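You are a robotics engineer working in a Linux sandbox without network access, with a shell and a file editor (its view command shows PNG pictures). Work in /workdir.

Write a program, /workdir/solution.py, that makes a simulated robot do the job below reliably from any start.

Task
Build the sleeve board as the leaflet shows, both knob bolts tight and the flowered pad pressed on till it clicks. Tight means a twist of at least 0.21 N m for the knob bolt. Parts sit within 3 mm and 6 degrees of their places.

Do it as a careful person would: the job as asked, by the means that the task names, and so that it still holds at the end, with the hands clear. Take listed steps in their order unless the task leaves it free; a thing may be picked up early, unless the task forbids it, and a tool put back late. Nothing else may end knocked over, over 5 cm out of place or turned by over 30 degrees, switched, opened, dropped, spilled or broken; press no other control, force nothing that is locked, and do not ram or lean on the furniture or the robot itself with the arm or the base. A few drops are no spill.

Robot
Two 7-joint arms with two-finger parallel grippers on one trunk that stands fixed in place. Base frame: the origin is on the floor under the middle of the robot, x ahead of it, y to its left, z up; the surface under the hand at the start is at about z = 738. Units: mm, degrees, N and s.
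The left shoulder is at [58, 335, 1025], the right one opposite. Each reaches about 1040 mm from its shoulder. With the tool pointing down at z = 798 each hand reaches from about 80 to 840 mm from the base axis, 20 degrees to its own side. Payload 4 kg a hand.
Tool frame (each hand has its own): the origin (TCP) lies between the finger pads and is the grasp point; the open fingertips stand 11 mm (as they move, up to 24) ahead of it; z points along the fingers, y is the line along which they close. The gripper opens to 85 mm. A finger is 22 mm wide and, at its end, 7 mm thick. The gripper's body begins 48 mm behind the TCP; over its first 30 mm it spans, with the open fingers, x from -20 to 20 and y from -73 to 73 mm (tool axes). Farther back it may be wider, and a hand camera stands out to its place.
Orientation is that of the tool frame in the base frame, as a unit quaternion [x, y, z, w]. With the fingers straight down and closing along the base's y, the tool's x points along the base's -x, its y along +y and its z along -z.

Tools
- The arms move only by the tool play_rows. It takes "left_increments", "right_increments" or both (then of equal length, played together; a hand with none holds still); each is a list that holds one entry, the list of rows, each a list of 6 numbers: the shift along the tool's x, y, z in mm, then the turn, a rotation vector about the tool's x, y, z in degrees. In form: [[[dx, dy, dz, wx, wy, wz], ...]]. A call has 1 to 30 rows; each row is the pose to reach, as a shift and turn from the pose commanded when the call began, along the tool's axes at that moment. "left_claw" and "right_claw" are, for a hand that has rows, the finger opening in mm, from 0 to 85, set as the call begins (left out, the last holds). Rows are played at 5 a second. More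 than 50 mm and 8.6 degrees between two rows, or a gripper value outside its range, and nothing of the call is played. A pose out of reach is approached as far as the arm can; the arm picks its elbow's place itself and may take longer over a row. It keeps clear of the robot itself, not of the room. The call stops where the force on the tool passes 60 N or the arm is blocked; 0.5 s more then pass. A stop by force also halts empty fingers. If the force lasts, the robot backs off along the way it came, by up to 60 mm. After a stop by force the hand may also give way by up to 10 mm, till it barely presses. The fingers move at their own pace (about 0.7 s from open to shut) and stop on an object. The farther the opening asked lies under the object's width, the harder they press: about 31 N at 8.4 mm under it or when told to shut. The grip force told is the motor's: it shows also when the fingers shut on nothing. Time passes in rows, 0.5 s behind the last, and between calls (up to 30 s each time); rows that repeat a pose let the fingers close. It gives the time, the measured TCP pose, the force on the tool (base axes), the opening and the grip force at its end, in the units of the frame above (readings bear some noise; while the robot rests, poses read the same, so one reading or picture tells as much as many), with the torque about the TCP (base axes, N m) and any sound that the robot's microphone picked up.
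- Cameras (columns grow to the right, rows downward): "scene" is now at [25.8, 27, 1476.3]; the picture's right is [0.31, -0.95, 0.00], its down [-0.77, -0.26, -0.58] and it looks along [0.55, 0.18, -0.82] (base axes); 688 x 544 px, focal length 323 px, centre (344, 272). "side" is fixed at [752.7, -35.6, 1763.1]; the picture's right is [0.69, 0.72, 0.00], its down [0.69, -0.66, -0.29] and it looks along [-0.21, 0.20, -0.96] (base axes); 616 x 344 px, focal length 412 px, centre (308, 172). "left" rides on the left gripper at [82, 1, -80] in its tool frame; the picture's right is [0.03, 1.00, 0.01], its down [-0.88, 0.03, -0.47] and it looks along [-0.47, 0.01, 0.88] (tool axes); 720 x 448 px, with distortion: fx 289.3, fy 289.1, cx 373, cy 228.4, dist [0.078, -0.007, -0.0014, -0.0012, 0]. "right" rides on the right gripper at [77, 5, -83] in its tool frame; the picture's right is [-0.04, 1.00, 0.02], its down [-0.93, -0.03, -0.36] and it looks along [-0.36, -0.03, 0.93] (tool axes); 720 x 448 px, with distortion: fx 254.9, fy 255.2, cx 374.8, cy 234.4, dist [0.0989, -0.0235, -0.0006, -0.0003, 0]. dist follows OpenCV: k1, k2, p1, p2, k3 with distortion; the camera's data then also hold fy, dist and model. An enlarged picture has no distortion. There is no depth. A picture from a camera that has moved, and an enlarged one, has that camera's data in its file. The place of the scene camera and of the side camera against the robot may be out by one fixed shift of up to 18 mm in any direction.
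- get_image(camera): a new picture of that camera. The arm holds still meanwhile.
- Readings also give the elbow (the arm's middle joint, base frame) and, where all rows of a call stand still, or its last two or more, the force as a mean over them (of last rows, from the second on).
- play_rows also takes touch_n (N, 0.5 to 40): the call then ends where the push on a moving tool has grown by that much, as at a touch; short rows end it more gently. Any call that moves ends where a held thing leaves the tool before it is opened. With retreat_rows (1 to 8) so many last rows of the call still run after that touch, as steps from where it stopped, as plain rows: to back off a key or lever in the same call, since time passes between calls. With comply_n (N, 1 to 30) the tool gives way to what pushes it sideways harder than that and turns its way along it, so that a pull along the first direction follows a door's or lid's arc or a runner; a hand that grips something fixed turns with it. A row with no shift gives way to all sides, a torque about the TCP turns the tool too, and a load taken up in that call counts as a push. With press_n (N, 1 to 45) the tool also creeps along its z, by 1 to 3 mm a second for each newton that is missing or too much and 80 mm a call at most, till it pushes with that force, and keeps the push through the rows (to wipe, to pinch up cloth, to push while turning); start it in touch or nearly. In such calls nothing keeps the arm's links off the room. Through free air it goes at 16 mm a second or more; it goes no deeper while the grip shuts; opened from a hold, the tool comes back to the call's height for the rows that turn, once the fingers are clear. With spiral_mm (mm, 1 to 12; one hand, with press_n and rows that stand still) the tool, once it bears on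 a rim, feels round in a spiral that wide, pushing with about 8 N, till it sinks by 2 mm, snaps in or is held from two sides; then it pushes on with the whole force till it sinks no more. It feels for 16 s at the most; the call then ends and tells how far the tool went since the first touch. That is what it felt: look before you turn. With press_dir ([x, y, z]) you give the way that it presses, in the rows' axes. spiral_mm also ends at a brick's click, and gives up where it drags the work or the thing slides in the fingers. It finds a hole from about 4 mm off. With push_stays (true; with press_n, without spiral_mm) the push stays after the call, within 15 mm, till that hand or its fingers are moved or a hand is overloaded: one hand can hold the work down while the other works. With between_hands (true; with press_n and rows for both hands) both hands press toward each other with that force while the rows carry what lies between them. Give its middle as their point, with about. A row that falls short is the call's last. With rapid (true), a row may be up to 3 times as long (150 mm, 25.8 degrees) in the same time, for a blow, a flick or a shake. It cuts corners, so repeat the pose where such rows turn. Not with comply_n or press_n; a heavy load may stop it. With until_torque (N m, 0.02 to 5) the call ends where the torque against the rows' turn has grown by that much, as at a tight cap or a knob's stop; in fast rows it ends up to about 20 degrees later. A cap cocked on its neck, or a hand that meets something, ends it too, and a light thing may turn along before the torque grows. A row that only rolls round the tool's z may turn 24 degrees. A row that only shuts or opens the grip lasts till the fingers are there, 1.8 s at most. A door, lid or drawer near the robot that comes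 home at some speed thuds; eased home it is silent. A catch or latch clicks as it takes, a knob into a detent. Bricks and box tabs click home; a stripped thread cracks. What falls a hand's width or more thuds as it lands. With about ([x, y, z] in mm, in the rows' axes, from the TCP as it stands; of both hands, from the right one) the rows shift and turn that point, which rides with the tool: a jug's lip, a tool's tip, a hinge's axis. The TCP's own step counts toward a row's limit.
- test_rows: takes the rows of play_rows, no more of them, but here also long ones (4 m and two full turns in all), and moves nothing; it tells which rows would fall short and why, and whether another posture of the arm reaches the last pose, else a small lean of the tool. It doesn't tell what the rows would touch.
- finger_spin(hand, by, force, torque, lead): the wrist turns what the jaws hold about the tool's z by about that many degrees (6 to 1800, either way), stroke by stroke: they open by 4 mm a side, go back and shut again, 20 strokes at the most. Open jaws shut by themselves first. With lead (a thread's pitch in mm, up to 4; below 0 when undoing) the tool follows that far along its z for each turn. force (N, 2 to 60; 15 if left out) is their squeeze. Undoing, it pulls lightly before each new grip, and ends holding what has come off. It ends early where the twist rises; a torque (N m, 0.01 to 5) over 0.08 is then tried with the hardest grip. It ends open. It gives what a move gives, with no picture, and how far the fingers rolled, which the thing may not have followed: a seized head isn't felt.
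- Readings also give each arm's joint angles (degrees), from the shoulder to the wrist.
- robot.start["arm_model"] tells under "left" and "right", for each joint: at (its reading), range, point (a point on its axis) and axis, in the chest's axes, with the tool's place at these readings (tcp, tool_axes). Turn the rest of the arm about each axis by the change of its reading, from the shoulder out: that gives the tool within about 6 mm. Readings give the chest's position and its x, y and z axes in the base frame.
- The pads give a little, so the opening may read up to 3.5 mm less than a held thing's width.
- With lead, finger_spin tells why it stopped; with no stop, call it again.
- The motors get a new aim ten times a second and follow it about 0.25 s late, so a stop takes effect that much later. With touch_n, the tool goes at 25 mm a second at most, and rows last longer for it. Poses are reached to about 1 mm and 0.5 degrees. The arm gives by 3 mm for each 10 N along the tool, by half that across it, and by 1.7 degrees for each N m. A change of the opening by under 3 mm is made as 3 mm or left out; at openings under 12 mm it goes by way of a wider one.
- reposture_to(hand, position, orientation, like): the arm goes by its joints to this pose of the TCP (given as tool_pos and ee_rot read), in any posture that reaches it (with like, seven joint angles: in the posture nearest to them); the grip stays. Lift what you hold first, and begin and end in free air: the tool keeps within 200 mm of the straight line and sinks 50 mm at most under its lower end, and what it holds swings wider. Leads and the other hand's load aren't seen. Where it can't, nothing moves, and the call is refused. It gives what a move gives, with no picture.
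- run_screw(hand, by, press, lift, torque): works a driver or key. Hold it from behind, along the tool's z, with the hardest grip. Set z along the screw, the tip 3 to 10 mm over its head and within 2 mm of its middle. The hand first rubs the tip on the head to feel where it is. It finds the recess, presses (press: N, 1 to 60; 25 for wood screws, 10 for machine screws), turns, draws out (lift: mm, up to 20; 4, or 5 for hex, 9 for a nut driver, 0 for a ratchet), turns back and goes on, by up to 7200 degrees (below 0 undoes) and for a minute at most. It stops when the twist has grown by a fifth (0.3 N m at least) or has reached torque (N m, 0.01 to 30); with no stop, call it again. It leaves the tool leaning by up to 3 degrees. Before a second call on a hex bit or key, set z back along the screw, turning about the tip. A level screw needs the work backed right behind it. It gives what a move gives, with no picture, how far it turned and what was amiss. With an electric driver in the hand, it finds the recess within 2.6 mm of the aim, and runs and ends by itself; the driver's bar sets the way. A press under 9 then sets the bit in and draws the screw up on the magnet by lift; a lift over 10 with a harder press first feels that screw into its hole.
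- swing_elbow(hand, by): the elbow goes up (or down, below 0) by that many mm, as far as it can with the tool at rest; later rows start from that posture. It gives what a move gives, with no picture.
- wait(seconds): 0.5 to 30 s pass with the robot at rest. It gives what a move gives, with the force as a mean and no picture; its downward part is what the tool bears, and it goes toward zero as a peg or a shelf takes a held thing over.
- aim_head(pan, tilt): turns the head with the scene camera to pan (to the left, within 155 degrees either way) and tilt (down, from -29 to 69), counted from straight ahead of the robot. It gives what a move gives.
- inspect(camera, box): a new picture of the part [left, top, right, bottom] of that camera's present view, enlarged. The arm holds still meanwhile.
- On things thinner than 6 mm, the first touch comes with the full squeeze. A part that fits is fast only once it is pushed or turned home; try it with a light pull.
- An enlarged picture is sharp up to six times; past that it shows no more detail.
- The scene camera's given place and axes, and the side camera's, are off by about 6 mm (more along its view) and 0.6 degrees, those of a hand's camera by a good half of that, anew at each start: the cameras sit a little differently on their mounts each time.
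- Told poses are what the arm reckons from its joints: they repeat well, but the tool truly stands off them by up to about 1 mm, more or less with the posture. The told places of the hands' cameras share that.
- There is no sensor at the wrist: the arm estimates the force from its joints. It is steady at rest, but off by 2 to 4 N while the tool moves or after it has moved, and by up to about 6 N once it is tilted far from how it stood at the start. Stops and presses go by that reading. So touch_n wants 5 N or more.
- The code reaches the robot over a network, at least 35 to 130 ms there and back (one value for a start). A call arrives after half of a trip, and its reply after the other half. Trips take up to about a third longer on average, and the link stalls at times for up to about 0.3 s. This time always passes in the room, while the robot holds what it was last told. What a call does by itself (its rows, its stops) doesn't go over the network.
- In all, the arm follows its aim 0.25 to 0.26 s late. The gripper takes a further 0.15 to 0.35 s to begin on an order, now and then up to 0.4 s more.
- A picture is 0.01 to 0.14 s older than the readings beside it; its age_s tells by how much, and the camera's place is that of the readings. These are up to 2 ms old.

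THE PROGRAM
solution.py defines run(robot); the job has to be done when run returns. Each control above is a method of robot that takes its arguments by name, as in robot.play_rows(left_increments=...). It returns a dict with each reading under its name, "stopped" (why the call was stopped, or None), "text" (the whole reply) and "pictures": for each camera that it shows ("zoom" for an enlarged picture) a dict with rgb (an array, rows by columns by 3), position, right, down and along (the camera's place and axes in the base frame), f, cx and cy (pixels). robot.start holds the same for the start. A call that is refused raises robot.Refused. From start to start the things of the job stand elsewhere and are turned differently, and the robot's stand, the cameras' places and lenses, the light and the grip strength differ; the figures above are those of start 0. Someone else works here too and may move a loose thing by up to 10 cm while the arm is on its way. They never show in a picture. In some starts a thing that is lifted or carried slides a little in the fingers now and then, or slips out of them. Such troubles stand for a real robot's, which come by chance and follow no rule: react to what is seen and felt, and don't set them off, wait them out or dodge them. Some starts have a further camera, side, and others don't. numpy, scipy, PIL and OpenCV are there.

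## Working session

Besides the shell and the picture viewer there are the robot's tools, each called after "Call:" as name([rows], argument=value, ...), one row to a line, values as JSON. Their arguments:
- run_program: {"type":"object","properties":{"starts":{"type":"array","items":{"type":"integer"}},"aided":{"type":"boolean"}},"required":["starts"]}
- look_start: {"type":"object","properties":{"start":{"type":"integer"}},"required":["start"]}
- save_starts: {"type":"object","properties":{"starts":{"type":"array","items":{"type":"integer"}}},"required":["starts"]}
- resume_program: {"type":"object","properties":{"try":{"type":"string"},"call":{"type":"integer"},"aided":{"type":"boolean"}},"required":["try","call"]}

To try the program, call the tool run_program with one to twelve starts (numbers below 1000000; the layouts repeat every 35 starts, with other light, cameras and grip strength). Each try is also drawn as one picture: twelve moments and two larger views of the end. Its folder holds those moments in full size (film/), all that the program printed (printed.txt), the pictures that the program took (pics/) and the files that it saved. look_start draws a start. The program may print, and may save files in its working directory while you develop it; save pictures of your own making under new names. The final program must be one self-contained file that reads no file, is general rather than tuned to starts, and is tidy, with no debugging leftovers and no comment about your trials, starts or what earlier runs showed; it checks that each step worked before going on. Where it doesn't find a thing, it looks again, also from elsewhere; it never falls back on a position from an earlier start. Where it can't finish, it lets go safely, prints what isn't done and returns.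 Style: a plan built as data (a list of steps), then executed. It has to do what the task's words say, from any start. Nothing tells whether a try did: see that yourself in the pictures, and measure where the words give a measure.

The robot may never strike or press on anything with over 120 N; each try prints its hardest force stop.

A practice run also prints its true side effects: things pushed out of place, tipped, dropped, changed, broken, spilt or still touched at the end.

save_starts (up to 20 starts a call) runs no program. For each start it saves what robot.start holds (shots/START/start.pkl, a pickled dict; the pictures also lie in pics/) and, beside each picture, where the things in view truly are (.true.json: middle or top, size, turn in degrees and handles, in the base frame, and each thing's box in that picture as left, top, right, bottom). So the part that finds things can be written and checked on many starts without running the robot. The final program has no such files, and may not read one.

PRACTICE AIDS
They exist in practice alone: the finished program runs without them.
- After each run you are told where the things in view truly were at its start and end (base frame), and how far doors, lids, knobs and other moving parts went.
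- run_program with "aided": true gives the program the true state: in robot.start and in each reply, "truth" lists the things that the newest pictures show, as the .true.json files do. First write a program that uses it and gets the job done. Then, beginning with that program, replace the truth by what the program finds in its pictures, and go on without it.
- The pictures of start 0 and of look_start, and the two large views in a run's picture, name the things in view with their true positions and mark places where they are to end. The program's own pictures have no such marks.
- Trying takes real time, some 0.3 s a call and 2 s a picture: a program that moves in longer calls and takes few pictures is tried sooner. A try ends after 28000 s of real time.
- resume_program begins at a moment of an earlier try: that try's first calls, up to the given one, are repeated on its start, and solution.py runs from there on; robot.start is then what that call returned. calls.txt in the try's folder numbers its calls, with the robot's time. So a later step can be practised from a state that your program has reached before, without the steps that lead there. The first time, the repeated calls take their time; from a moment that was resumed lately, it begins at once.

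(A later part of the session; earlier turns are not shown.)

```bash
cd /workdir; wc -l src/*.py; cat src/70_survey.py
```

```text
   107 src/10_math.py
   207 src/20_shapes.py
   250 src/30_fit.py
   286 src/40_robot.py
   115 src/50_bench.py
   211 src/60_grasp.py
   376 src/70_survey.py
   219 src/72_calibrate.py
   131 src/78_measure.py
   148 src/80_handling.py
   340 src/90_job.py
  2390 total


# ---------------------------------------------------------------- finding the table and the parts

LARGE = ("board", "plank", "riser", "stand", "pad")
KIT = {**dict.fromkeys(LARGE, 1), "washer": 2, "dowel": 4, "bolt": 2}
AREA = (200, 1020), (-620, 700)     # in which things are sought

# Which pixels may show a kind of thing, by brightness, redness and greenness against the table.
LOOKS = {
    "table": lambda light, red, green: (np.abs(light + 0.1) < 0.3) & (np.abs(red) < 0.09) & (np.abs(green) < 0.05),
    "leaflet": lambda light, red, green: (light > 0.2) & (np.abs(red - 0.12) < 0.16),
    "plank": lambda light, red, green: (light > -0.2) & (red > 0.3),
    "board": lambda light, red, green: (light > -0.25) & (red > 0.3),
    "riser": lambda light, red, green: (light < 0.1) & (red > 0.25),
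    "stand": lambda light, red, green: (light < 0) & (red > 0.1),
    "pad": lambda light, red, green: (light > 0.2) | (red > 0.2) | (green > 0.12),
    "dowel": lambda light, red, green: red > 0.22,
    "washer": lambda light, red, green: (red < 0.12) & (green < 0.15) & (light > -0.45),
    "bolt": lambda light, red, green: (light < -0.35) & (red < 0.22),
}

# The round parts as cylinders (radius, from, to) on their axis; the first one has the colour above.
CYLINDERS = {"dowel": [(5.9, 0, DOWEL_H)], "washer": [(12, 0, WASHER_H)],
             "bolt": [(KNOB_R - 1, SHAFT_L, SHAFT_L + KNOB_H), (2.85, 0, SHAFT_L - 10)]}

# How they are sought: the step between places, the tilts of the axis, the step between its headings.
ATTITUDES = {"dowel": (3, (0, 45, 68, 90), 24), "washer": (2.5, [0], 360),
             "bolt": (4, (40, *range(58, 123, 8), 135, 150, 165, 178), 5)}
SURE = {"dowel": 0.6, "washer": 0.72, "bolt": 0.57}     # scores that need no closer look


def raster(step, z):
    xs, ys = (np.arange(low, high, step) for low, high in AREA)
    return np.dstack([*np.meshgrid(xs, ys, indexing="ij"), np.full((len(xs), len(ys)), z)])


def looks_like(kind, view, points):
    """For each point, whether the picture has the colour of that kind of thing there."""
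    return LOOKS[kind](*np.moveaxis(sample(view.colour, view.project(points)) - view.table_colour, -1, 0))


def morph(mask, operation, size):
    return cv2.morphologyEx(mask.astype(np.uint8), operation, cv2.getStructuringElement(cv2.MORPH_ELLIPSE, (size, size)))


def largest_patch(mask):
    labels = cv2.connectedComponents(morph(mask, cv2.MORPH_OPEN, 5))[1]
    return labels == 1 + np.bincount(labels.ravel(), minlength=2)[1:].argmax()


def find_table(bench, view):
    view.learn_table_colour(box(range(380, 800, 25), range(-350, 450, 25), [bench.level]))
    spots = raster(3, bench.level)
    bare = looks_like("table", view, spots)
    light = sample(view.colour, view.project(spots))[..., 0]
    smooth = cv2.morphologyEx(light, cv2.MORPH_GRADIENT, np.ones((3, 3))) < 0.09
    top = largest_patch(morph(bare & smooth, cv2.MORPH_CLOSE, 2))
    if top.sum() < 10000:
        raise Trouble("the table is not in view")
    bench.edges = ConvexHull(spots[top][:, :2]).equations


def find_leaflet(bench, view):
    """The leaflet leans back from its lower edge; all the room behind that is kept clear of."""
    spots = raster(3, bench.level) + 150 * X
    white = looks_like("leaflet", view, spots) & (bench.inland(spots) > 0)
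    white[white] = view.shows(spots[white], bench.things)
    sheet = spots[largest_patch(morph(white, cv2.MORPH_CLOSE, 3))]
    if len(sheet) < 500:
        return
    hull = ConvexHull(sheet[:, :2])
    lengths = norm(np.diff(sheet[hull.simplices], axis=1))[:, 0]
    frame = flat(0, 0, bench.level, heading(-hull.equations[(lengths * -hull.equations[:, 0] ** 5).argmax()]))
    local = apply(inverse(frame), sheet)
    front = local[:, 0].min()
    foot = local[local[:, 0] < front + 25, 1]
    sides = foot.min() - 5, foot.max() + 5
    corners = np.vstack([box((front - 3, front + 220), sides, [0]), box((front + 130, front + 220), sides, [295])])
    bench.things.append(Thing("leaflet", Shape([Solid(corners, False)]), frame))


def take_peak(places, scores, radius):
    """The index of the best score; the scores round that place are struck out."""
    best = scores.argmax()
    scores[norm(places - places[best]) < radius] = -1
    return best


def flat_guesses(bench, kind, view, others, height=0.0):
    """Level poses at that height, in which the upper outline of a large part lies on edges round its colour."""
    shape = SHAPES[kind]
    corners = shape.solids[0].corners
    top = corners[:, 2].max() * (0.6 if kind == "pad" else 1)
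    rim = at_height(corners[ConvexHull(corners[:, :2]).vertices, :2] - shape.centre[:2], 0) * bench.scale
    spots = raster(5, bench.level + height + top * bench.scale)
    coloured = morph(looks_like(kind, view, spots), cv2.MORPH_CLOSE, 7)
    spots = spots[cv2.distanceTransform(coloured, cv2.DIST_L2, 3) * 5 > 0.55 * rim[:, 1].max()]
    spots = spots[(bench.inland(spots) > 0) & view.shows(spots - Z * top / 2, others)]
    points, tangents = along_loop(rim, 10, 44)
    turns = np.array([rot(Z * yaw).T for yaw in range(0, 360, 3)])
    scores = np.zeros((len(spots), len(turns)))
    for first in range(0, len(spots), 40):
        some = slice(first, first + 40)
        scores[some] = view.agreement(spots[some, None, None] + points @ turns, tangents @ turns,
                                      3.5 / view.pixel_size(spots[first])).mean(-1)
    best_scores = scores.max(1)
    for _ in range(min(3, len(spots))):
        i = take_peak(spots, best_scores, 30)
        origin = pose(turns[scores[i].argmax()].T, spots[i]) @ pose(p=-np.r_[shape.centre[:2], top] * bench.scale)
        yield [turned(origin, Z * yaw, spots[i]) for yaw in range(0, 360, 90 if kind == "stand" else 180)]


def credence(bench, thing, views):
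    """How well the views bear out a large part: less where it would be hidden, not at all inside another."""
    points = thing.point(thing.shape.cloud)
    shown = max(view.shows(points[::5], bench.things).mean() for view in views)
    return match(thing, views, bench.things) * min(1, shown / 0.7) * (bench.room(points) > -6)


def lying_flat(bench, kind, views, unsized=False):
    """Yields, place by place, how a large part may lie on the table and how well a view bears that out."""
    def fitted(thing, view):
        if unsized:
            return register(thing, view, 12, bench.things)
        search(thing, [view], 8, 3, bench.things)
        fit([Body([thing], (5, 5, 0.1), (0.1, 0.1, 2))], [view], bench.things, (3, 2, 1, 0.5), slack=0)
        return thing

    for view in views:
        for guesses in flat_guesses(bench, kind, view, bench.things):
            things = [fitted(Thing(kind, SHAPES[kind], guess, bench.scale), view) for guess in guesses]
            yield {thing: credence(bench, thing, [view]) for thing in things}


def tip_to_match(thing, views, others):
    """Finds how a large part is tilted: its ends slide along the first view's sight, and it rolls."""
    for step in (8, 4, 2):
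        ends = thing.point([thing.shape.centre + X * way * thing.shape.radius for way in (-1, 1)])
        sights, poses = unit(ends - views[0].eye), []
        for depths in itertools.product(spread(4 * step, step), repeat=2):
            a, b = ends + sights * np.array(depths)[:, None]
            tipped = shifted(turned(thing.pose, swing(ends[1] - ends[0], b - a), thing.centre), (a + b) / 2 - thing.centre)
            poses += [turned(tipped, unit(b - a) * roll, (a + b) / 2) for roll in spread(3 * step, step)]
        best_pose(thing, views, poses, 0.7 * step, others)
        search(thing, views, 2 * step, step / 2, others, thing.pose[:3, :3].T)
    fit([Body([thing], (4, 4, 4), (4, 4, 2))], views, others, (3, 2, 1.5, 1, 0.5), slack=0)


def align_views(bench, views):
    """Makes the views agree with each other on the large parts that are known."""
    groups = [[thing] for thing in bench.loose(*LARGE)] + [bench.built]
    fit([Body(group, (1, 1, 0.1), (0, 0, 0.5)) for group in groups], views, bench.things, (4, 3, 2, 1, 0.5))


def colour_hull(bench, kind, views, step):
    """Points in the room over the table, and how surely the views' colours put a part of that kind there."""
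    grid = np.stack([raster(step, bench.level + z) for z in np.arange(step / 2, 180, step)], axis=2)
    near = sum(looks_like(kind, view, grid) for view in views) >= 2
    points = grid[near]
    sightings, unexplained, denied = np.zeros((3, len(points)))
    for view in views:
        shown, coloured = view.shows(points, bench.things), looks_like(kind, view, points)
        behind = view.eye + (points - view.eye) * (view.eye[2] - bench.level) / (view.eye[2] - points[:, 2:])
        sightings += shown & coloured
        unexplained += coloured & view.shows(behind, bench.things) & (bench.inland(behind) > 0)
        denied += shown & ~coloured
    weights = np.zeros(near.shape)
    weights[near] = (sightings >= 2) * (0.4 + 0.3 * np.minimum(unexplained, 2)) * 0.2 ** denied
    return grid, weights


def lying_anyhow(bench, kind, views, step=6):
    """The same for a large part that has toppled, or has come to rest on other things."""
    def best_filled(centres, turns):
        points = centres[:, None] + body @ turns.as_matrix().transpose(0, 2, 1)
        filled = ndimage.map_coordinates(weights, ((points - grid[0, 0, 0]) / step).T, order=1).mean(0)
        return filled.max(), centres[filled.argmax()], turns[int(filled.argmax())]

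    align_views(bench, views)
    shape, chance = SHAPES[kind], np.random.default_rng(0)
    body = (shape.cloud[::len(shape.cloud) // 90] - shape.centre) * bench.scale * (0.97, 0.9, 0.7)
    grid, weights = colour_hull(bench, kind, views, step)
    spots, masses = grid.reshape(-1, 3), ndimage.gaussian_filter(weights ** 2, 25 / step).ravel()
    for _ in range(3):
        count = 20000
        angles = chance.uniform((0, -90, 0), (180, 90, 180), (count, 3)) * np.c_[np.ones(count), chance.random(count), np.ones(count)]
        centres = spots[take_peak(spots, masses, 90)] + chance.normal(0, (18, 18, 8), (count, 3))
        filled, centre, turn = best_filled(centres, Rotation.from_euler("ZYX", angles, degrees=True))
        for reach in (12, 9, 6, 4, 3, 2):
            moves = chance.normal(0, reach, (2, 1000, 3)) * np.linspace(0, 1, 1000)[:, None]
            filled, centre, turn = best_filled(centre + moves[0], turn * Rotation.from_rotvec(moves[1] / (20, 90, 90)))
        flips = [turn.as_matrix() @ rot(axis * 180) for axis in (0 * X, X, Y, Z)]
        things = [Thing(kind, shape, pose(R, centre - R @ shape.centre * bench.scale), bench.scale)
                  for R in flips if R[2, 2] > -0.3 and filled > 0.25]
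        for thing in things:
            tip_to_match(thing, views, bench.things)
        yield {thing: credence(bench, thing, views) for thing in things}


def add_likeliest(bench, *searches):
    """Adds the large part that the searches offer to the bench's things, if it is borne out."""
    offers = {}
    for more in itertools.chain(*searches):
        offers.update(more)
        if max(offers.values(), default=0) > 0.78:
            break
    bench.things += [thing for thing in sorted(offers, key=offers.get)[-1:] if offers[thing] > 0.58]


def relief(bench):
    """A function that gives the height of the table, or of the large part on it, under points."""
    def ground(points):
        upper, lower = (sample(layer, points[..., :2] - corner)[..., 0] for layer in layers)
        return bench.level + np.where(points[..., 2] > overhead, upper, lower)

    corner, overhead = np.array(AREA)[:, 0], bench.level + 65
    layers = np.zeros((2, *np.ptp(AREA, axis=1)[::-1]), np.float32)     # with and without what is overhead
    solids = [thing.point(solid.corners) for thing in bench.things if thing.kind in LARGE for solid in thing.shape.solids]
    for corners in sorted(solids, key=lambda corners: corners[:, 2].max()):
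        footprint = cv2.convexHull((corners[:, :2] - corner).round().astype(np.int32))
        for layer in layers[:1] if corners[:, 2].min() > overhead else layers:
            cv2.fillConvexPoly(layer, footprint, corners[:, 2].max() - bench.level)
    return ground


class RodSearch:
    """Seeks round parts of one kind, resting in any way on the table or on a large part.

    A guess is the centre of the part's first cylinder and the direction of its axis.
    """

    def __init__(self, bench, kind, views, held=False):
        self.bench, self.kind, self.views, self.held = bench, kind, views, held
        self.ground = relief(bench)
        self.middle = np.mean(CYLINDERS[kind][0][1:]) * bench.scale
        self.cylinders = np.array(CYLINDERS[kind]) * bench.scale - (0, self.middle, self.middle)
        self.radius = self.cylinders[0, 0]
        outline = []
        for r, start, end in self.cylinders:
            outline += [((0, y, z), Z) for y in (-r, r) for z in np.linspace(start, end, int((end - start) / 9) + 3)[1:-1]]
            outline += [(r * towards(angle) + Z * (end if abs(angle) < 90 else start), towards(angle + 90))
                        for angle in (-50, -17, 17, 50, 130, 163, 197, 230) if r > 4]
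        self.points, self.tangents = np.array(outline).transpose(1, 0, 2)

    def coloured(self, view, centres, radii=0.5):
        """The share of the picture round each centre that has the part's colour."""
        if view.table_colour is None:
            return np.ones(len(centres))
        probes = radii * self.radius * unit(box((-1, 1), (-1, 1), [0])) @ view.pose[:3, :3].T
        return looks_like(self.kind, view, centres[:, None] + probes).mean(1)

    def scores(self, centres, axes, tolerance, others):
        """From 0 to 1 for each guess: how well its visible outline lies on edges round the right colour."""
        total, count = np.zeros((2, len(centres)))
        for view in self.views:
            sight = unit(centres - view.eye)
            across = unit(np.cross(axes, sight))
            frames = np.stack([np.cross(axes, across) * np.sign((axes * sight).sum(1))[:, None], across, axes], axis=1)
            points = centres[:, None] + self.points @ frames
            shown = central = view.shows(centres, others)[:, None] * np.ones(len(self.points))
            if len(centres) < 500:
                shown = view.shows(points.reshape(-1, 3) + 1.5 * Z, others).reshape(shown.shape)
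            agreement = view.agreement(points, self.tangents @ frames, tolerance / view.pixel_size(centres.mean(0)))
            total += (shown * (agreement - 0.3 * central * (1 - self.coloured(view, centres))[:, None])).mean(1)
            count += shown.mean(1)
        return total / np.hypot(count, 0.8)

    def resting_heights(self, centres, axes):
        """For each guess, the height of its centre at which it touches what is under it."""
        down = unit(axes * axes[:, 2:] - Z)
        underside = [(z, r) for r, start, end in self.cylinders for z in np.linspace(start, end, int((end - start) / 8) + 2)]
        offsets = (z * axes + r * down for z, r in [(self.cylinders[0, 1], 0), *underside])
        return np.max([self.ground(centres + offset) - offset[:, 2] for offset in offsets], axis=0)

    def guesses(self):
        step, tilts, turn = ATTITUDES[self.kind]
        directions = [rot(Z * yaw) @ rot(Y * tilt) @ Z for tilt in tilts for yaw in range(0, 360, turn if tilt else 360)]
        spots = raster(step, self.bench.level).reshape(-1, 3)
        spots = spots[self.bench.inland(spots) > 5]
        spots = np.vstack([spots, spots[self.ground(spots + Z * 200) > self.ground(spots)] + Z * 200])
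        spots[:, 2] = self.ground(spots) + (1 if self.kind == "washer" else 14)
        for leaflet in self.bench.loose("leaflet"):
            spots = spots[leaflet.distance(spots) > 12]
        votes, count = np.zeros((2, len(spots)))
        for view in self.views:
            size = int(2.6 * self.radius / view.pixel_size(spots.mean(0))) + 8
            busy = sample(cv2.blur(np.float32(norm(view.directions) > 0.4), (size, size)), view.project(spots))[:, 0]
            shown = view.shows(spots, self.bench.things)
            votes += shown * np.tanh(busy / 0.1) * self.coloured(view, spots) * (1 - 0.4 * self.coloured(view, spots, 1.7))
            count += shown
        votes /= np.hypot(count, 1.5)
        spots = spots[np.argsort(-votes)[:min(220000 // len(directions), (votes > 0.15).sum() + 1)]]
        centres, axes = np.repeat(spots, len(directions), axis=0), np.tile(directions, (len(spots), 1))
        centres[:, 2] = self.resting_heights(centres, axes)
        return centres, axes, 0.6 * step

    def refine(self, centre, axis, others, reaches=(2.5, 1.8, 1.2, 0.8)):
        """The part that fits best near a guess, and its score."""
        chance = np.random.default_rng(0)
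        for reach in reaches:
            moves = chance.normal(0, reach, (2, 300, 3)) * np.linspace(0, 1.3, 300)[:, None]
            tries = centre + moves[0], unit(axis + moves[1] / np.sqrt(20 * np.abs(self.cylinders).max()))
            scores = self.scores(*tries, 0.6 * reach, others)
            if not self.held:
                gaps = tries[0][:, 2] - self.resting_heights(*tries)
                scores -= 0.04 * np.maximum(-gaps - 1.5, 0) + 0.015 * np.clip(gaps - 3, 0, 12)
            centre, axis = (values[scores.argmax()] for values in tries)
        placed = pose(rot(swing(Z, axis)), centre - axis * self.middle)
        thing = Thing(self.kind, SHAPES[self.kind], placed, self.bench.scale)
        overlap = max([3, *(-other.distance(thing.point(thing.shape.cloud)).min() for other in others)]) - 3
        twin = any(other.kind == self.kind and norm(other.centre - thing.centre) < 1.5 * self.radius for other in others)
        return thing, scores.max() - 0.1 * overlap - twin - thing.tilt / 300 * (self.kind == "washer")

    def __iter__(self):
        """Yields likely parts with their scores, the surest first."""
        centres, axes, tolerance = self.guesses()
        things = self.bench.things
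        scores = np.concatenate([self.scores(centres[i:i + 4000], axes[i:i + 4000], tolerance, things)
                                 for i in range(0, len(centres), 4000)])
        peaks = np.unique([take_peak(centres, scores, 0.7 * self.radius) for _ in range(200)])
        while len(peaks):
            scores, found = self.scores(centres[peaks], axes[peaks], tolerance, things), []
            for enough in SURE[self.kind] + np.repeat((0.1, -0.1), (6, 10)):
                i = peaks[take_peak(centres[peaks], scores, self.radius)]
                found.append((*self.refine(centres[i], axes[i], things), i))
                if max(score for _, score, _ in found) > enough:
                    break
            thing, score, i = max(found, key=lambda entry: entry[1])
            if score < 0.3:
                return
            peaks = peaks[norm(centres[peaks] - centres[i]) > 1.5 * self.radius]
            yield thing, score


def settle(bench, thing):
    """Sets a round part squarely on level ground, if it nearly rests so; True then."""
    ends = np.array([(0, 0, 0), Z * thing.shape.high[2]])
    ground = relief(bench)(thing.point(ends)[:, None] + at_height(circle(0, 0, 2, 6), 0)).max(1)
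    level = laid_level(thing, ground[0])
    off = np.abs(level.point(ends) - thing.point(ends))[:, 2].max()
    nearly = off < 5.5 and np.ptp(ground) < 1 if thing.lies else off < 3.5
    if nearly:
        thing.pose = level.pose
    return nearly


def lacking(bench):
    return [kind for kind, count in KIT.items() if sum(thing.kind == kind for thing in bench.things) < count]


def take_stock(bench, views, trusting=True):
    """Adds the lacking things that the views clearly show; returns the doubtful ones, the likeliest first."""
    spots = raster(20, bench.level)
    for view in views:
        view.learn_table_colour(spots[bench.inland(spots) > 10], bench.things)
    for kind in (kind for kind in lacking(bench) if kind in LARGE):
        add_likeliest(bench, lying_flat(bench, kind, views), lying_anyhow(bench, kind, views))
    if trusting and not bench.loose("leaflet"):
        find_leaflet(bench, views[0])
    align_views(bench, views)
    for view, thing in itertools.product(views, bench.besides(*bench.loose("leaflet"))):
        view.discount(thing, bench.things)
    doubts = {}
    for kind in (kind for kind in lacking(bench) if kind not in LARGE):
        for thing, score in itertools.islice(RodSearch(bench, kind, views), KIT[kind] + 2):
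            if score < SURE[kind] or not trusting or any(norm(thing.centre - spot) < 25 for spot in bench.mistaken):
                doubts[thing] = SURE[kind] - score
                continue
            settle(bench, thing)
            bench.things.append(thing)
            for view in views:
                view.discount(thing, bench.things)
            if kind not in lacking(bench):
                break
    return sorted(doubts, key=doubts.get)
```

```bash
cd /workdir; diff dev/src_031/70_survey.py src/70_survey.py; cat dev/raised.py; cat dev/mock.py; cat dev/mk.sh
```

```text
28c28,29
< ATTITUDES = {"dowel": (3, (0, 45, 68, 90), 24), "washer": (2.5, [0], 360), "bolt": (4, range(58, 123, 8), 5)}
---
> ATTITUDES = {"dowel": (3, (0, 45, 68, 90), 24), "washer": (2.5, [0], 360),
>              "bolt": (4, (40, *range(58, 123, 8), 135, 150, 165, 178), 5)}
112a114,120
> def credence(bench, thing, views):
>     """How well the views bear out a large part: less where it would be hidden, not at all inside another."""
>     points = thing.point(thing.shape.cloud)
>     shown = max(view.shows(points[::5], bench.things).mean() for view in views)
>     return match(thing, views, bench.things) * min(1, shown / 0.7) * (bench.room(points) > -6)
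> 
> 
125c133
<             yield {thing: match(thing, [view], bench.things) for thing in things}
---
>             yield {thing: credence(bench, thing, [view]) for thing in things}
148,149c156,179
< def lying_raised(bench, kind, views):
<     """The same for a large part that has come to rest on other things."""
---
> def colour_hull(bench, kind, views, step):
>     """Points in the room over the table, and how surely the views' colours put a part of that kind there."""
>     grid = np.stack([raster(step, bench.level + z) for z in np.arange(step / 2, 180, step)], axis=2)
>     near = sum(looks_like(kind, view, grid) for view in views) >= 2
>     points = grid[near]
>     sightings, unexplained, denied = np.zeros((3, len(points)))
>     for view in views:
>         shown, coloured = view.shows(points, bench.things), looks_like(kind, view, points)
>         behind = view.eye + (points - view.eye) * (view.eye[2] - bench.level) / (view.eye[2] - points[:, 2:])
>         sightings += shown & coloured
>         unexplained += coloured & view.shows(behind, bench.things) & (bench.inland(behind) > 0)
>         denied += shown & ~coloured
>     weights = np.zeros(near.shape)
>     weights[near] = (sightings >= 2) * (0.4 + 0.3 * np.minimum(unexplained, 2)) * 0.2 ** denied
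>     return grid, weights
> 
> 
> def lying_anyhow(bench, kind, views, step=6):
>     """The same for a large part that has toppled, or has come to rest on other things."""
>     def best_filled(centres, turns):
>         points = centres[:, None] + body @ turns.as_matrix().transpose(0, 2, 1)
>         filled = ndimage.map_coordinates(weights, ((points - grid[0, 0, 0]) / step).T, order=1).mean(0)
>         return filled.max(), centres[filled.argmax()], turns[int(filled.argmax())]
> 
151,156c181,198
<     for height in (15, 50, 90):
<         for guesses in itertools.islice(flat_guesses(bench, kind, views[0], bench.things, height), 2):
<             things = [Thing(kind, SHAPES[kind], guess, bench.scale) for guess in guesses]
<             for thing in things:
<                 tip_to_match(thing, views, bench.things)
<             yield {thing: match(thing, views, bench.things) for thing in things}
---
>     shape, chance = SHAPES[kind], np.random.default_rng(0)
>     body = (shape.cloud[::len(shape.cloud) // 90] - shape.centre) * bench.scale * (0.97, 0.9, 0.7)
>     grid, weights = colour_hull(bench, kind, views, step)
>     spots, masses = grid.reshape(-1, 3), ndimage.gaussian_filter(weights ** 2, 25 / step).ravel()
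>     for _ in range(3):
>         count = 20000
>         angles = chance.uniform((0, -90, 0), (180, 90, 180), (count, 3)) * np.c_[np.ones(count), chance.random(count), np.ones(count)]
>         centres = spots[take_peak(spots, masses, 90)] + chance.normal(0, (18, 18, 8), (count, 3))
>         filled, centre, turn = best_filled(centres, Rotation.from_euler("ZYX", angles, degrees=True))
>         for reach in (12, 9, 6, 4, 3, 2):
>             moves = chance.normal(0, reach, (2, 1000, 3)) * np.linspace(0, 1, 1000)[:, None]
>             filled, centre, turn = best_filled(centre + moves[0], turn * Rotation.from_rotvec(moves[1] / (20, 90, 90)))
>         flips = [turn.as_matrix() @ rot(axis * 180) for axis in (0 * X, X, Y, Z)]
>         things = [Thing(kind, shape, pose(R, centre - R @ shape.centre * bench.scale), bench.scale)
>                   for R in flips if R[2, 2] > -0.3 and filled > 0.25]
>         for thing in things:
>             tip_to_match(thing, views, bench.things)
>         yield {thing: credence(bench, thing, views) for thing in things}
163,164c205,206
<         offers.update({thing: quality * (bench.room(thing.point(thing.shape.cloud)) > -9) for thing, quality in more.items()})
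<         if max(offers.values()) > 0.78:
---
>         offers.update(more)
>         if max(offers.values(), default=0) > 0.78:
171,172c213,218
<     corner = np.array(AREA)[:, 0]
<     tops = np.zeros(np.ptp(AREA, axis=1)[::-1], np.float32)
---
>     def ground(points):
>         upper, lower = (sample(layer, points[..., :2] - corner)[..., 0] for layer in layers)
>         return bench.level + np.where(points[..., 2] > overhead, upper, lower)
> 
>     corner, overhead = np.array(AREA)[:, 0], bench.level + 65
>     layers = np.zeros((2, *np.ptp(AREA, axis=1)[::-1]), np.float32)     # with and without what is overhead
176,177c222,224
<         cv2.fillConvexPoly(tops, footprint, corners[:, 2].max() - bench.level)
<     return lambda points: bench.level + sample(tops, points[..., :2] - corner)[..., 0]
---
>         for layer in layers[:1] if corners[:, 2].min() > overhead else layers:
>             cv2.fillConvexPoly(layer, footprint, corners[:, 2].max() - bench.level)
>     return ground
232c279
<         spots = raster(step, 0).reshape(-1, 3)
---
>         spots = raster(step, self.bench.level).reshape(-1, 3)
233a281
>         spots = np.vstack([spots, spots[self.ground(spots + Z * 200) > self.ground(spots)] + Z * 200])
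245c293
<         spots = spots[np.argsort(-votes)[:min(160000 // len(directions), (votes > 0.15).sum() + 1)]]
---
>         spots = spots[np.argsort(-votes)[:min(220000 // len(directions), (votes > 0.15).sum() + 1)]]
310c358
<         add_likeliest(bench, lying_flat(bench, kind, views), lying_raised(bench, kind, views))
---
>         add_likeliest(bench, lying_flat(bench, kind, views), lying_anyhow(bench, kind, views))
from mock import *
import time
ims=[]
for a in sys.argv[1:]:
    p,kind=a.split('=')
    b,vs,d=bench_at(p); print(p)
    f=credence; tp=tip_to_match
    def g(b,t,v):
        r=f(b,t,v)
        if t.kind==kind and (len(v)>1 or r>.55): print('  ',len(v),t.centre.round(),round(heading(t.pose[:3,0])),round(t.tilt),'%.2f'%r,[round(match(t,[x],b.things),2) for x in vs],getattr(t,'was',''))
        return r
    def h(t,*a): t.was=(t.centre.round().tolist(),round(heading(t.pose[:3,0])),round(t.tilt)); tp(t,*a)
    m.credence=g; m.tip_to_match=h
    spots = raster(20, b.level)
    for view in vs: view.learn_table_colour(spots[b.inland(spots) > 10], b.things)
    t0=time.time()
    for k in LARGE:
        if k in lacking(b): add_likeliest(b,lying_flat(b,k,vs),lying_anyhow(b,k,vs))
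    print('  ',round(time.time()-t0), lacking(b))
    if b.loose(kind): ims.append(crops(b,b.loose(kind)[0],vs,300))
cv2.imwrite('/tmp/o.png',np.vstack(ims))
import sys,os; sys.path.insert(0,'/workdir/dev')
from off import *
import json
m=use(globals())
class Mock(Fake):
    def __init__(s,n):
        Fake.__init__(s,n); s.st={k:v for k,v in s.start.items() if k!='pictures'}; s.st.update(stopped=None,text=''); s.rig=Rig(Fake(n)); s.rig.state=s.st
    def cam(s,c): return s.rig.head if c=='scene' else getattr(s.rig,c).camera
    def get_image(s,camera,box=None):
        c=s.cam(camera); T=c.pose; k=c.size[0]/(box[2]-box[0]) if box else 1; o=box[:2] if box else (0,0)
        return {**s.st,'pictures':{'zoom' if box else camera:dict(rgb=np.full((int(c.size[1]),int(c.size[0]),3),99,np.uint8),position=T[:3,3],right=T[:3,0],down=T[:3,1],along=T[:3,2],f=c.f*k,cx=(c.middle[0]-o[0])*k,cy=(c.middle[1]-o[1])*k)}}
    inspect=get_image
    def put(s,a,T,q):
        s.st={**s.st,a.name+'_tool_pos':T[:3,3],a.name+'_ee_rot':Rotation.from_matrix(T[:3,:3]).as_quat(),a.name+'_joint angles':a.joints if q is None else q,a.name+'_elbow':a.shoulder+a.to_wrist(T)*.55+Z*200}; s.rig.state=s.st
    def play_rows(s,**k):
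        json.dumps(k)
        for a in s.rig.arms:
            if a.name+'_increments' in k:
                Ts=[a.tool@pose(rot(r[3:]),r[:3]) for r in k[a.name+'_increments'][0]]; s.put(a,Ts[-1],a.follow(Ts,a.joints))
                c=k.get(a.name+'_claw')
                if c is not None:
                    f=sys._getframe()
                    while f and c==0:
                        if f.f_code.co_name=='pick': c=f.f_locals['grasp'].width
                        if f.f_code.co_name=='hold_work': c=48
                        f=f.f_back
                    s.st[a.name+'_opening']=c; s.st[a.name+'_gripper_force']=30*(k[a.name+'_claw']==0)
        return {**s.st,'heard':'snap'}
    def reposture_to(s,hand,position,orientation,like): s.put(getattr(s.rig,hand),pose(Rotation.from_quat(orientation).as_matrix(),position),like); return s.st
    def finger_spin(s,**k): return {**s.st,'stopped':'torque asked'}

exec(open('/workdir/dev/restore.py').read(),m.__dict__)
def bench_at(path):
    """path: state*.pkl, v*.pkl or t*.pkl"""
    path=sorted(glob.glob('/workdir/runs/'+path))[0]; d=pickle.load(open(path,'rb')); vs=[]
    if isinstance(d,tuple): vs=[unpack(m,x,inverse(told_pose(x))@x['pose']) for x in d[0]]; d=d[1]
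    sp=os.path.dirname(path)+'/start.pkl'; n=int(path.split('start')[1].split('/')[0].split('_')[0])%35
    r=Mock(sp if os.path.exists(sp) else n); b=Bench(Rig(r))
    if 'rig' in d: r.st={**r.st,**d['rig']}; b.rig.state=r.rig.state=r.st
    m.restore(b,d); return b,vs,d
def crops(b,t,vs,size=360,pts=None,pad=20):
    ims=[]
    for v in vs:
        p=v.project(t.point(t.shape.cloud) if pts is None else pts); lo,hi=p.min(0),p.max(0); k=size/(max(hi-lo)+pad); o=size/2-k*(lo+hi)/2
        im=cv2.warpAffine(np.ascontiguousarray(v.rgb[...,::-1]),np.c_[np.eye(2)*k,o],(size,size))
        for u in {t,*b.built}:
            for x,y in v.project(v.contour(u,b.things)[0])*k+o: cv2.circle(im,(int(round(x)),int(round(y))),1,(0,255,0) if u is t else (0,200,255),-1)
        ims.append(im)
    return np.hstack(ims)
#!/bin/sh
# usage: mk.sh extra files...
cd /workdir; cat src/*.py "$@" > solution.py; python3 -c "import ast;ast.parse(open('solution.py').read())"
```

```bash
cd /workdir; cat src/10_math.py src/20_shapes.py
```

```text
"""Builds the sleeve board: dowels, riser, dowels, board, washers, knob bolts, pad.

Every part has a wire model that is fitted to the edges in the pictures. The job is the list
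PLAN at the end of this file; each step is carried out, checked and, if need be, tried again.
Lengths are in mm, angles in degrees, poses are 4 x 4 matrices in the robot's base frame.
"""
import functools
import itertools
from dataclasses import dataclass

import cv2
import numpy as np
from numpy.linalg import inv as inverse
from scipy import ndimage
from scipy.spatial import ConvexHull
from scipy.spatial.transform import Rotation

X, Y, Z = np.eye(3)


class Trouble(Exception):
    """A step went otherwise than planned; it may be tried again."""


# ---------------------------------------------------------------- geometry

def norm(v):
    return np.linalg.norm(v, axis=-1)


def unit(v):
    v = np.asarray(v, float)
    return v / np.maximum(norm(v), 1e-9)[..., None]


def rot(vector):
    return cv2.Rodrigues(np.radians(np.asarray(vector, float)))[0]


def rotvec(R):
    return Rotation.from_matrix(R[:3, :3]).as_rotvec(degrees=True)


def pose(R=np.eye(3), p=(0, 0, 0)):
    T = np.eye(4)
    T[:3, :3], T[:3, 3] = R, p
    return T


def apply(T, points):
    return np.asarray(points, float) @ T[:3, :3].T + T[:3, 3]


def shifted(T, by):
    return pose(T[:3, :3], T[:3, 3] + by)


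def turned(T, vector, about):
    """T turned by a rotation vector round the point `about`."""
    R = rot(vector)
    return pose(R, about - R @ about) @ T


def apart(a, b):
    """How much two poses differ; a degree counts as 2 mm."""
    return norm(a[:3, 3] - b[:3, 3]) + 2 * norm(rotvec(inverse(a) @ b))


def heading(v):
    return np.degrees(np.arctan2(v[1], v[0]))


def towards(angle):
    return np.array([np.cos(np.radians(angle)), np.sin(np.radians(angle)), 0])


def wrap(angle):
    return (angle + 180) % 360 - 180


def angle_between(a, b):
    return np.degrees(np.arccos(np.clip(unit(a) @ unit(b), -1, 1)))


def swing(a, b):
    """The shortest turn that takes direction a to direction b."""
    return unit(np.cross(a, b)) * angle_between(a, b)


def flat(x, y, z, yaw=0.0):
    return pose(rot(Z * yaw), (x, y, z))


def downward(yaw, lean=(0, 0, 0)):
    """Tool axes: fingers down, camera side at `yaw`, then leant by a level rotation vector."""
    return rot(lean) @ rot(Z * yaw) @ np.diag([1.0, -1, -1])


def yaw_and_lean(T):
    lean = swing(-Z, T[:3, 2])
    return heading(rot(-lean) @ T[:3, 0]), lean


def spread(limit, step):
    """Values from -limit to limit, the small ones first."""
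    count = int(limit / step + 1e-6)
    return sorted(np.arange(-count, count + 1) * float(step), key=abs)
# ---------------------------------------------------------------- the kit
# Nominal sizes. The whole kit shares one scale, which is measured on the plank. The long parts
# have their origin under the first bolt hole and x along their length, so that in the finished
# board their frames differ only in height.

BOLT_HOLES, DOWEL_HOLES, STUDS = (0, 60), (30, 125), (160, 280)
PLANK_H, RISER_H, BOARD_H, PAD_H, WASHER_H, DOWEL_H = 18, 60, 16, 18, 3, 40
SHAFT_L, KNOB_H, KNOB_R, STUD_H = 90, 16, 15, 8
KNOB = (0, 0, SHAFT_L + KNOB_H / 2)
LYING_BOLT = 82.2   # its axis' angle from the vertical
PAD_ENDS = (89.6, 330.4)
WASHER_POSTS = ((-35, 0, 42), (35, 0, 42))


def circle(x, y, r, corners=24):
    t = np.arange(corners) * 2 * np.pi / corners
    r *= 1 + (np.pi / corners) ** 2 / 3
    return np.c_[x + r * np.cos(t), y + r * np.sin(t)]


def outline(x0, x1, w0, w1, r0, r1, inset=0.0):
    """A trapezoid from x0 (width w0, corner radius r0) to x1 (w1, r1)."""
    slope = np.arctan2((w0 - w1) / 2, x1 - x0)
    side = []
    for x, r, start, end in ((x1 - r1, r1, 0, np.pi / 2 - slope), (x0 + r0, r0, np.pi / 2 - slope, np.pi)):
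        y = w0 / 2 - (x - x0) * np.tan(slope) - r / np.cos(slope)
        t = np.linspace(start, end, 6)
        side.extend(np.c_[x + (r - inset) * np.cos(t), y + (r - inset) * np.sin(t)])
    return np.vstack([side, np.array(side[::-1]) * (1, -1)])


def at_height(xy, z):
    return np.c_[xy, np.full(len(xy), float(z))]


def prism(xy, z0, z1):
    return np.vstack([at_height(xy, z0), at_height(xy, z1)])


def lathed(profile, x=0.0, y=0.0):
    return np.vstack([at_height(circle(x, y, r), z) for z, r in profile])


def box(xs, ys, zs):
    return np.array(list(itertools.product(xs, ys, zs)), float)


class Solid:
    """A convex body. Its silhouette is matched with the pictures if `drawn`."""

    def __init__(self, corners, drawn=True):
        self.corners, self.drawn = corners, drawn
        self.planes = np.unique(ConvexHull(corners).equations.round(4), axis=0)
        self.centre = (corners.min(0) + corners.max(0)) / 2
        self.radius = norm(corners - self.centre).max()

    def heights(self, points):
        return points @ self.planes[:, :3].T + self.planes[:, 3]

    def hides(self, eye, points, skin):
        """Which lines of sight from `eye` to `points` pass deeper than `skin` through the body."""
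        hidden = norm(np.cross(unit(points - eye), self.centre - eye)) < self.radius - skin
        start = self.heights(eye) + skin
        change = self.heights(points[hidden]) + skin - start
        change[np.abs(change) < 1e-9] = 1e-9
        share = -start / change
        enters = np.where(change < 0, share, 0).max(1, initial=0)
        leaves = np.where(change > 0, share, 1).min(1, initial=1)
        hidden[hidden] = enters < leaves
        return hidden


class Shape:
    """Solids, and rings: sharp edges on their upper faces. Edges show within `softness` of their place."""

    def __init__(self, solids, rings=(), is_round=False, softness=0.35):
        self.solids, self.rings, self.is_round, self.softness = solids, rings, is_round, softness
        corners = np.vstack([solid.corners for solid in solids])
        self.low, self.high = corners.min(0), corners.max(0)
        self.centre = (self.low + self.high) / 2 * (Z if is_round else 1)
        self.radius = norm(corners - self.centre).max()

    def cloud(self):
        """Points spread over the surface."""
        spacing = np.clip(self.radius / 25, 3, 12)
        points = []
        for solid in self.solids:
            for a, b, c in solid.corners[ConvexHull(solid.corners).simplices]:
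                count = int(max(norm(b - a), norm(c - a), norm(c - b)) / spacing) + 1
                i, j = np.triu_indices(count + 1)
                points.append(a + np.outer(i / count, b - a) + np.outer(1 - j / count, c - a))
        points = np.vstack(points)
        return points[np.unique((points / spacing).round(), axis=0, return_index=True)[1]]


def holes(places, r, z, y=0.0):
    return [at_height(circle(x, y, r), z) for x in places]


def kit_shapes():
    plank = outline(-40, 340, 100.35, 100.35, 15, 15)
    riser = outline(-22, 155.9, 43.7, 43.7, 11.2, 11.2)
    board = outline(-30, 330, 76, 42.2, 18, 18)
    stand = outline(-80, 80, 150, 150, 5, 5)
    pad = [at_height(outline(*PAD_ENDS, 64.6, 41.7, 15.3, 18.8, inset), z)
           for z, inset in ((0, 0), (4, 0), (11.4, 0), (13.9, 0.5), (16.1, 1.9), (17.5, 4.1), (PAD_H, 6.6))]
    stud = ((BOARD_H, 3.75), (BOARD_H + STUD_H - 1.3, 3.75), (BOARD_H + STUD_H - 0.3, 2.75))
    lobes = circle(0, 0, 1, 40) * (KNOB_R - 1.2 + 1.2 * np.cos(np.arange(40) * np.pi / 4))[:, None]
    knob = np.vstack([prism(lobes, SHAFT_L, SHAFT_L + KNOB_H - 1.2), at_height(0.92 * lobes, SHAFT_L + KNOB_H)])
    return {
        "plank": Shape([Solid(prism(plank, 0, PLANK_H))],
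                       [at_height(plank, PLANK_H), *holes(DOWEL_HOLES, 6.15, PLANK_H),
                        *holes(BOLT_HOLES, 5.7, PLANK_H), *holes(BOLT_HOLES, 3.25, PLANK_H)]),
        "riser": Shape([Solid(prism(riser, 0.4, RISER_H - 0.4))],
                       holes(DOWEL_HOLES, 6.45, RISER_H - 0.4) + holes(BOLT_HOLES, 3.8, RISER_H - 0.4)),
        "board": Shape([Solid(prism(board, 0, BOARD_H))] + [Solid(lathed(stud, x)) for x in STUDS],
                       [at_height(board, BOARD_H), *holes(DOWEL_HOLES, 6.15, BOARD_H),
                        *holes(BOLT_HOLES, 3.5, BOARD_H)]),
        "pad": Shape([Solid(np.vstack(pad[1:])), Solid(np.vstack(pad[:2]), False)], softness=1.8),
        "stand": Shape([Solid(prism(stand, 0, 30))]
                       + [Solid(lathed(((30, 6), (z, 6)), x, y), False) for x, y, z in WASHER_POSTS],
                       holes((-60, -20, 20, 60), 6.75, 30, -45) + holes((-35, 35), 3.45, 30, 50.4)),
        "dowel": Shape([Solid(lathed(((0, 4.6), (1.5, 5.9), (DOWEL_H - 1.5, 5.9), (DOWEL_H, 4.6))))],
                       is_round=True),
        "washer": Shape([Solid(lathed(((0, 12), (WASHER_H, 12))))],
                        holes([0], 12, WASHER_H) + holes([0], 3.35, WASHER_H), True),
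        "bolt": Shape([Solid(lathed(((0, 2.3), (0.8, 2.85), (SHAFT_L, 2.85)))), Solid(knob)], is_round=True),
    }


SHAPES = kit_shapes()


@dataclass(eq=False)
class Thing:
    kind: str
    shape: Shape
    pose: np.ndarray
    scale: float = 1.0

    def point(self, local):
        return apply(self.pose, np.asarray(local, float) * self.scale)

    def local(self, points):
        return apply(inverse(self.pose), points) / self.scale

    @property
    def centre(self):
        return self.point(self.shape.centre)

    @property
    def tilt(self):
        return angle_between(self.pose[:3, 2], Z)

    @property
    def lies(self):
        return bool(self.tilt > 15)

    def at(self, new_pose):
        return Thing(self.kind, self.shape, new_pose, self.scale)

    def distance(self, points):
        """A lower bound of each point's distance from the thing, negative inside it."""
        local = self.local(points)
        gap = norm(np.maximum(np.maximum(self.shape.low - local, local - self.shape.high), 0))
        near = gap < 20
        if near.any():
            exact = np.min([solid.heights(local[near]).max(1) for solid in self.shape.solids], axis=0)
            gap[near] = np.where(gap[near] > 0, np.maximum(exact, gap[near]), exact)
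        return gap * self.scale

    def hides(self, eye, points, skin):
        eye, points = self.local(eye), self.local(points)
        return np.any([solid.hides(eye, points, skin) for solid in self.shape.solids], axis=0)


def fingertip(opening):
    """How far the fingertips stand ahead of the tool's origin; they swing on links."""
    return 11 + 0.94 * (np.sqrt(57.15 ** 2 - (opening / 2 - 4.9) ** 2) - 43.04)


def hand_boxes(opening, camera):
    """The gripper and the wrist as (x, y, z) ranges in the tool frame; the camera comes last."""
    tip, half = fingertip(opening), opening / 2
    boxes = []
    for side in (-1, 1):
        boxes += [((-11, 11), (side * half, side * (half + 7.5)), (tip - 19, tip)),
                  ((-12, 12), (side * half, side * (half + 18)), (tip - 40, tip - 19)),
                  ((-19, 19), (side * half, side * (half * 0.6 + 46)), (-50, tip - 40))]
    boxes += [((-22, 22), (-73, 73), (-82, -50)), ((-42, 42), (-46, 46), (-140, -70)),
              ((-60, -35), (-22, 22), (-110, -62)), ((-46, 85), (-48, 48), (-175, -135)),
              ((-46, 46), (-46, 46), (-350, -175)),
              ((35, camera[0] + 28), (camera[1] - 18, camera[1] + 18), (camera[2] - 40, camera[2] + 8))]
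    return np.sort(np.array(boxes, float), axis=2)


@functools.lru_cache(maxsize=None)
def hand_points(opening, camera):
    """Points on the hand's surface, and the room that each needs beyond what the fingertips do."""
    points, margins = [], []
    for ranges in hand_boxes(opening, camera):
        spacing = 3 if ranges[2, 1] > 10 else 6 if ranges[2, 1] > -10 else 12 if ranges[2, 1] > -130 else 25
        grid = box(*(np.linspace(low, high, int((high - low) / spacing) + 2) for low, high in ranges))
        points.append(grid[np.isclose(grid[..., None], ranges).any((1, 2))])
        margins.append(np.full(len(points[-1]), (spacing - 3) / 3))
    return np.vstack(points), np.concatenate(margins)
```

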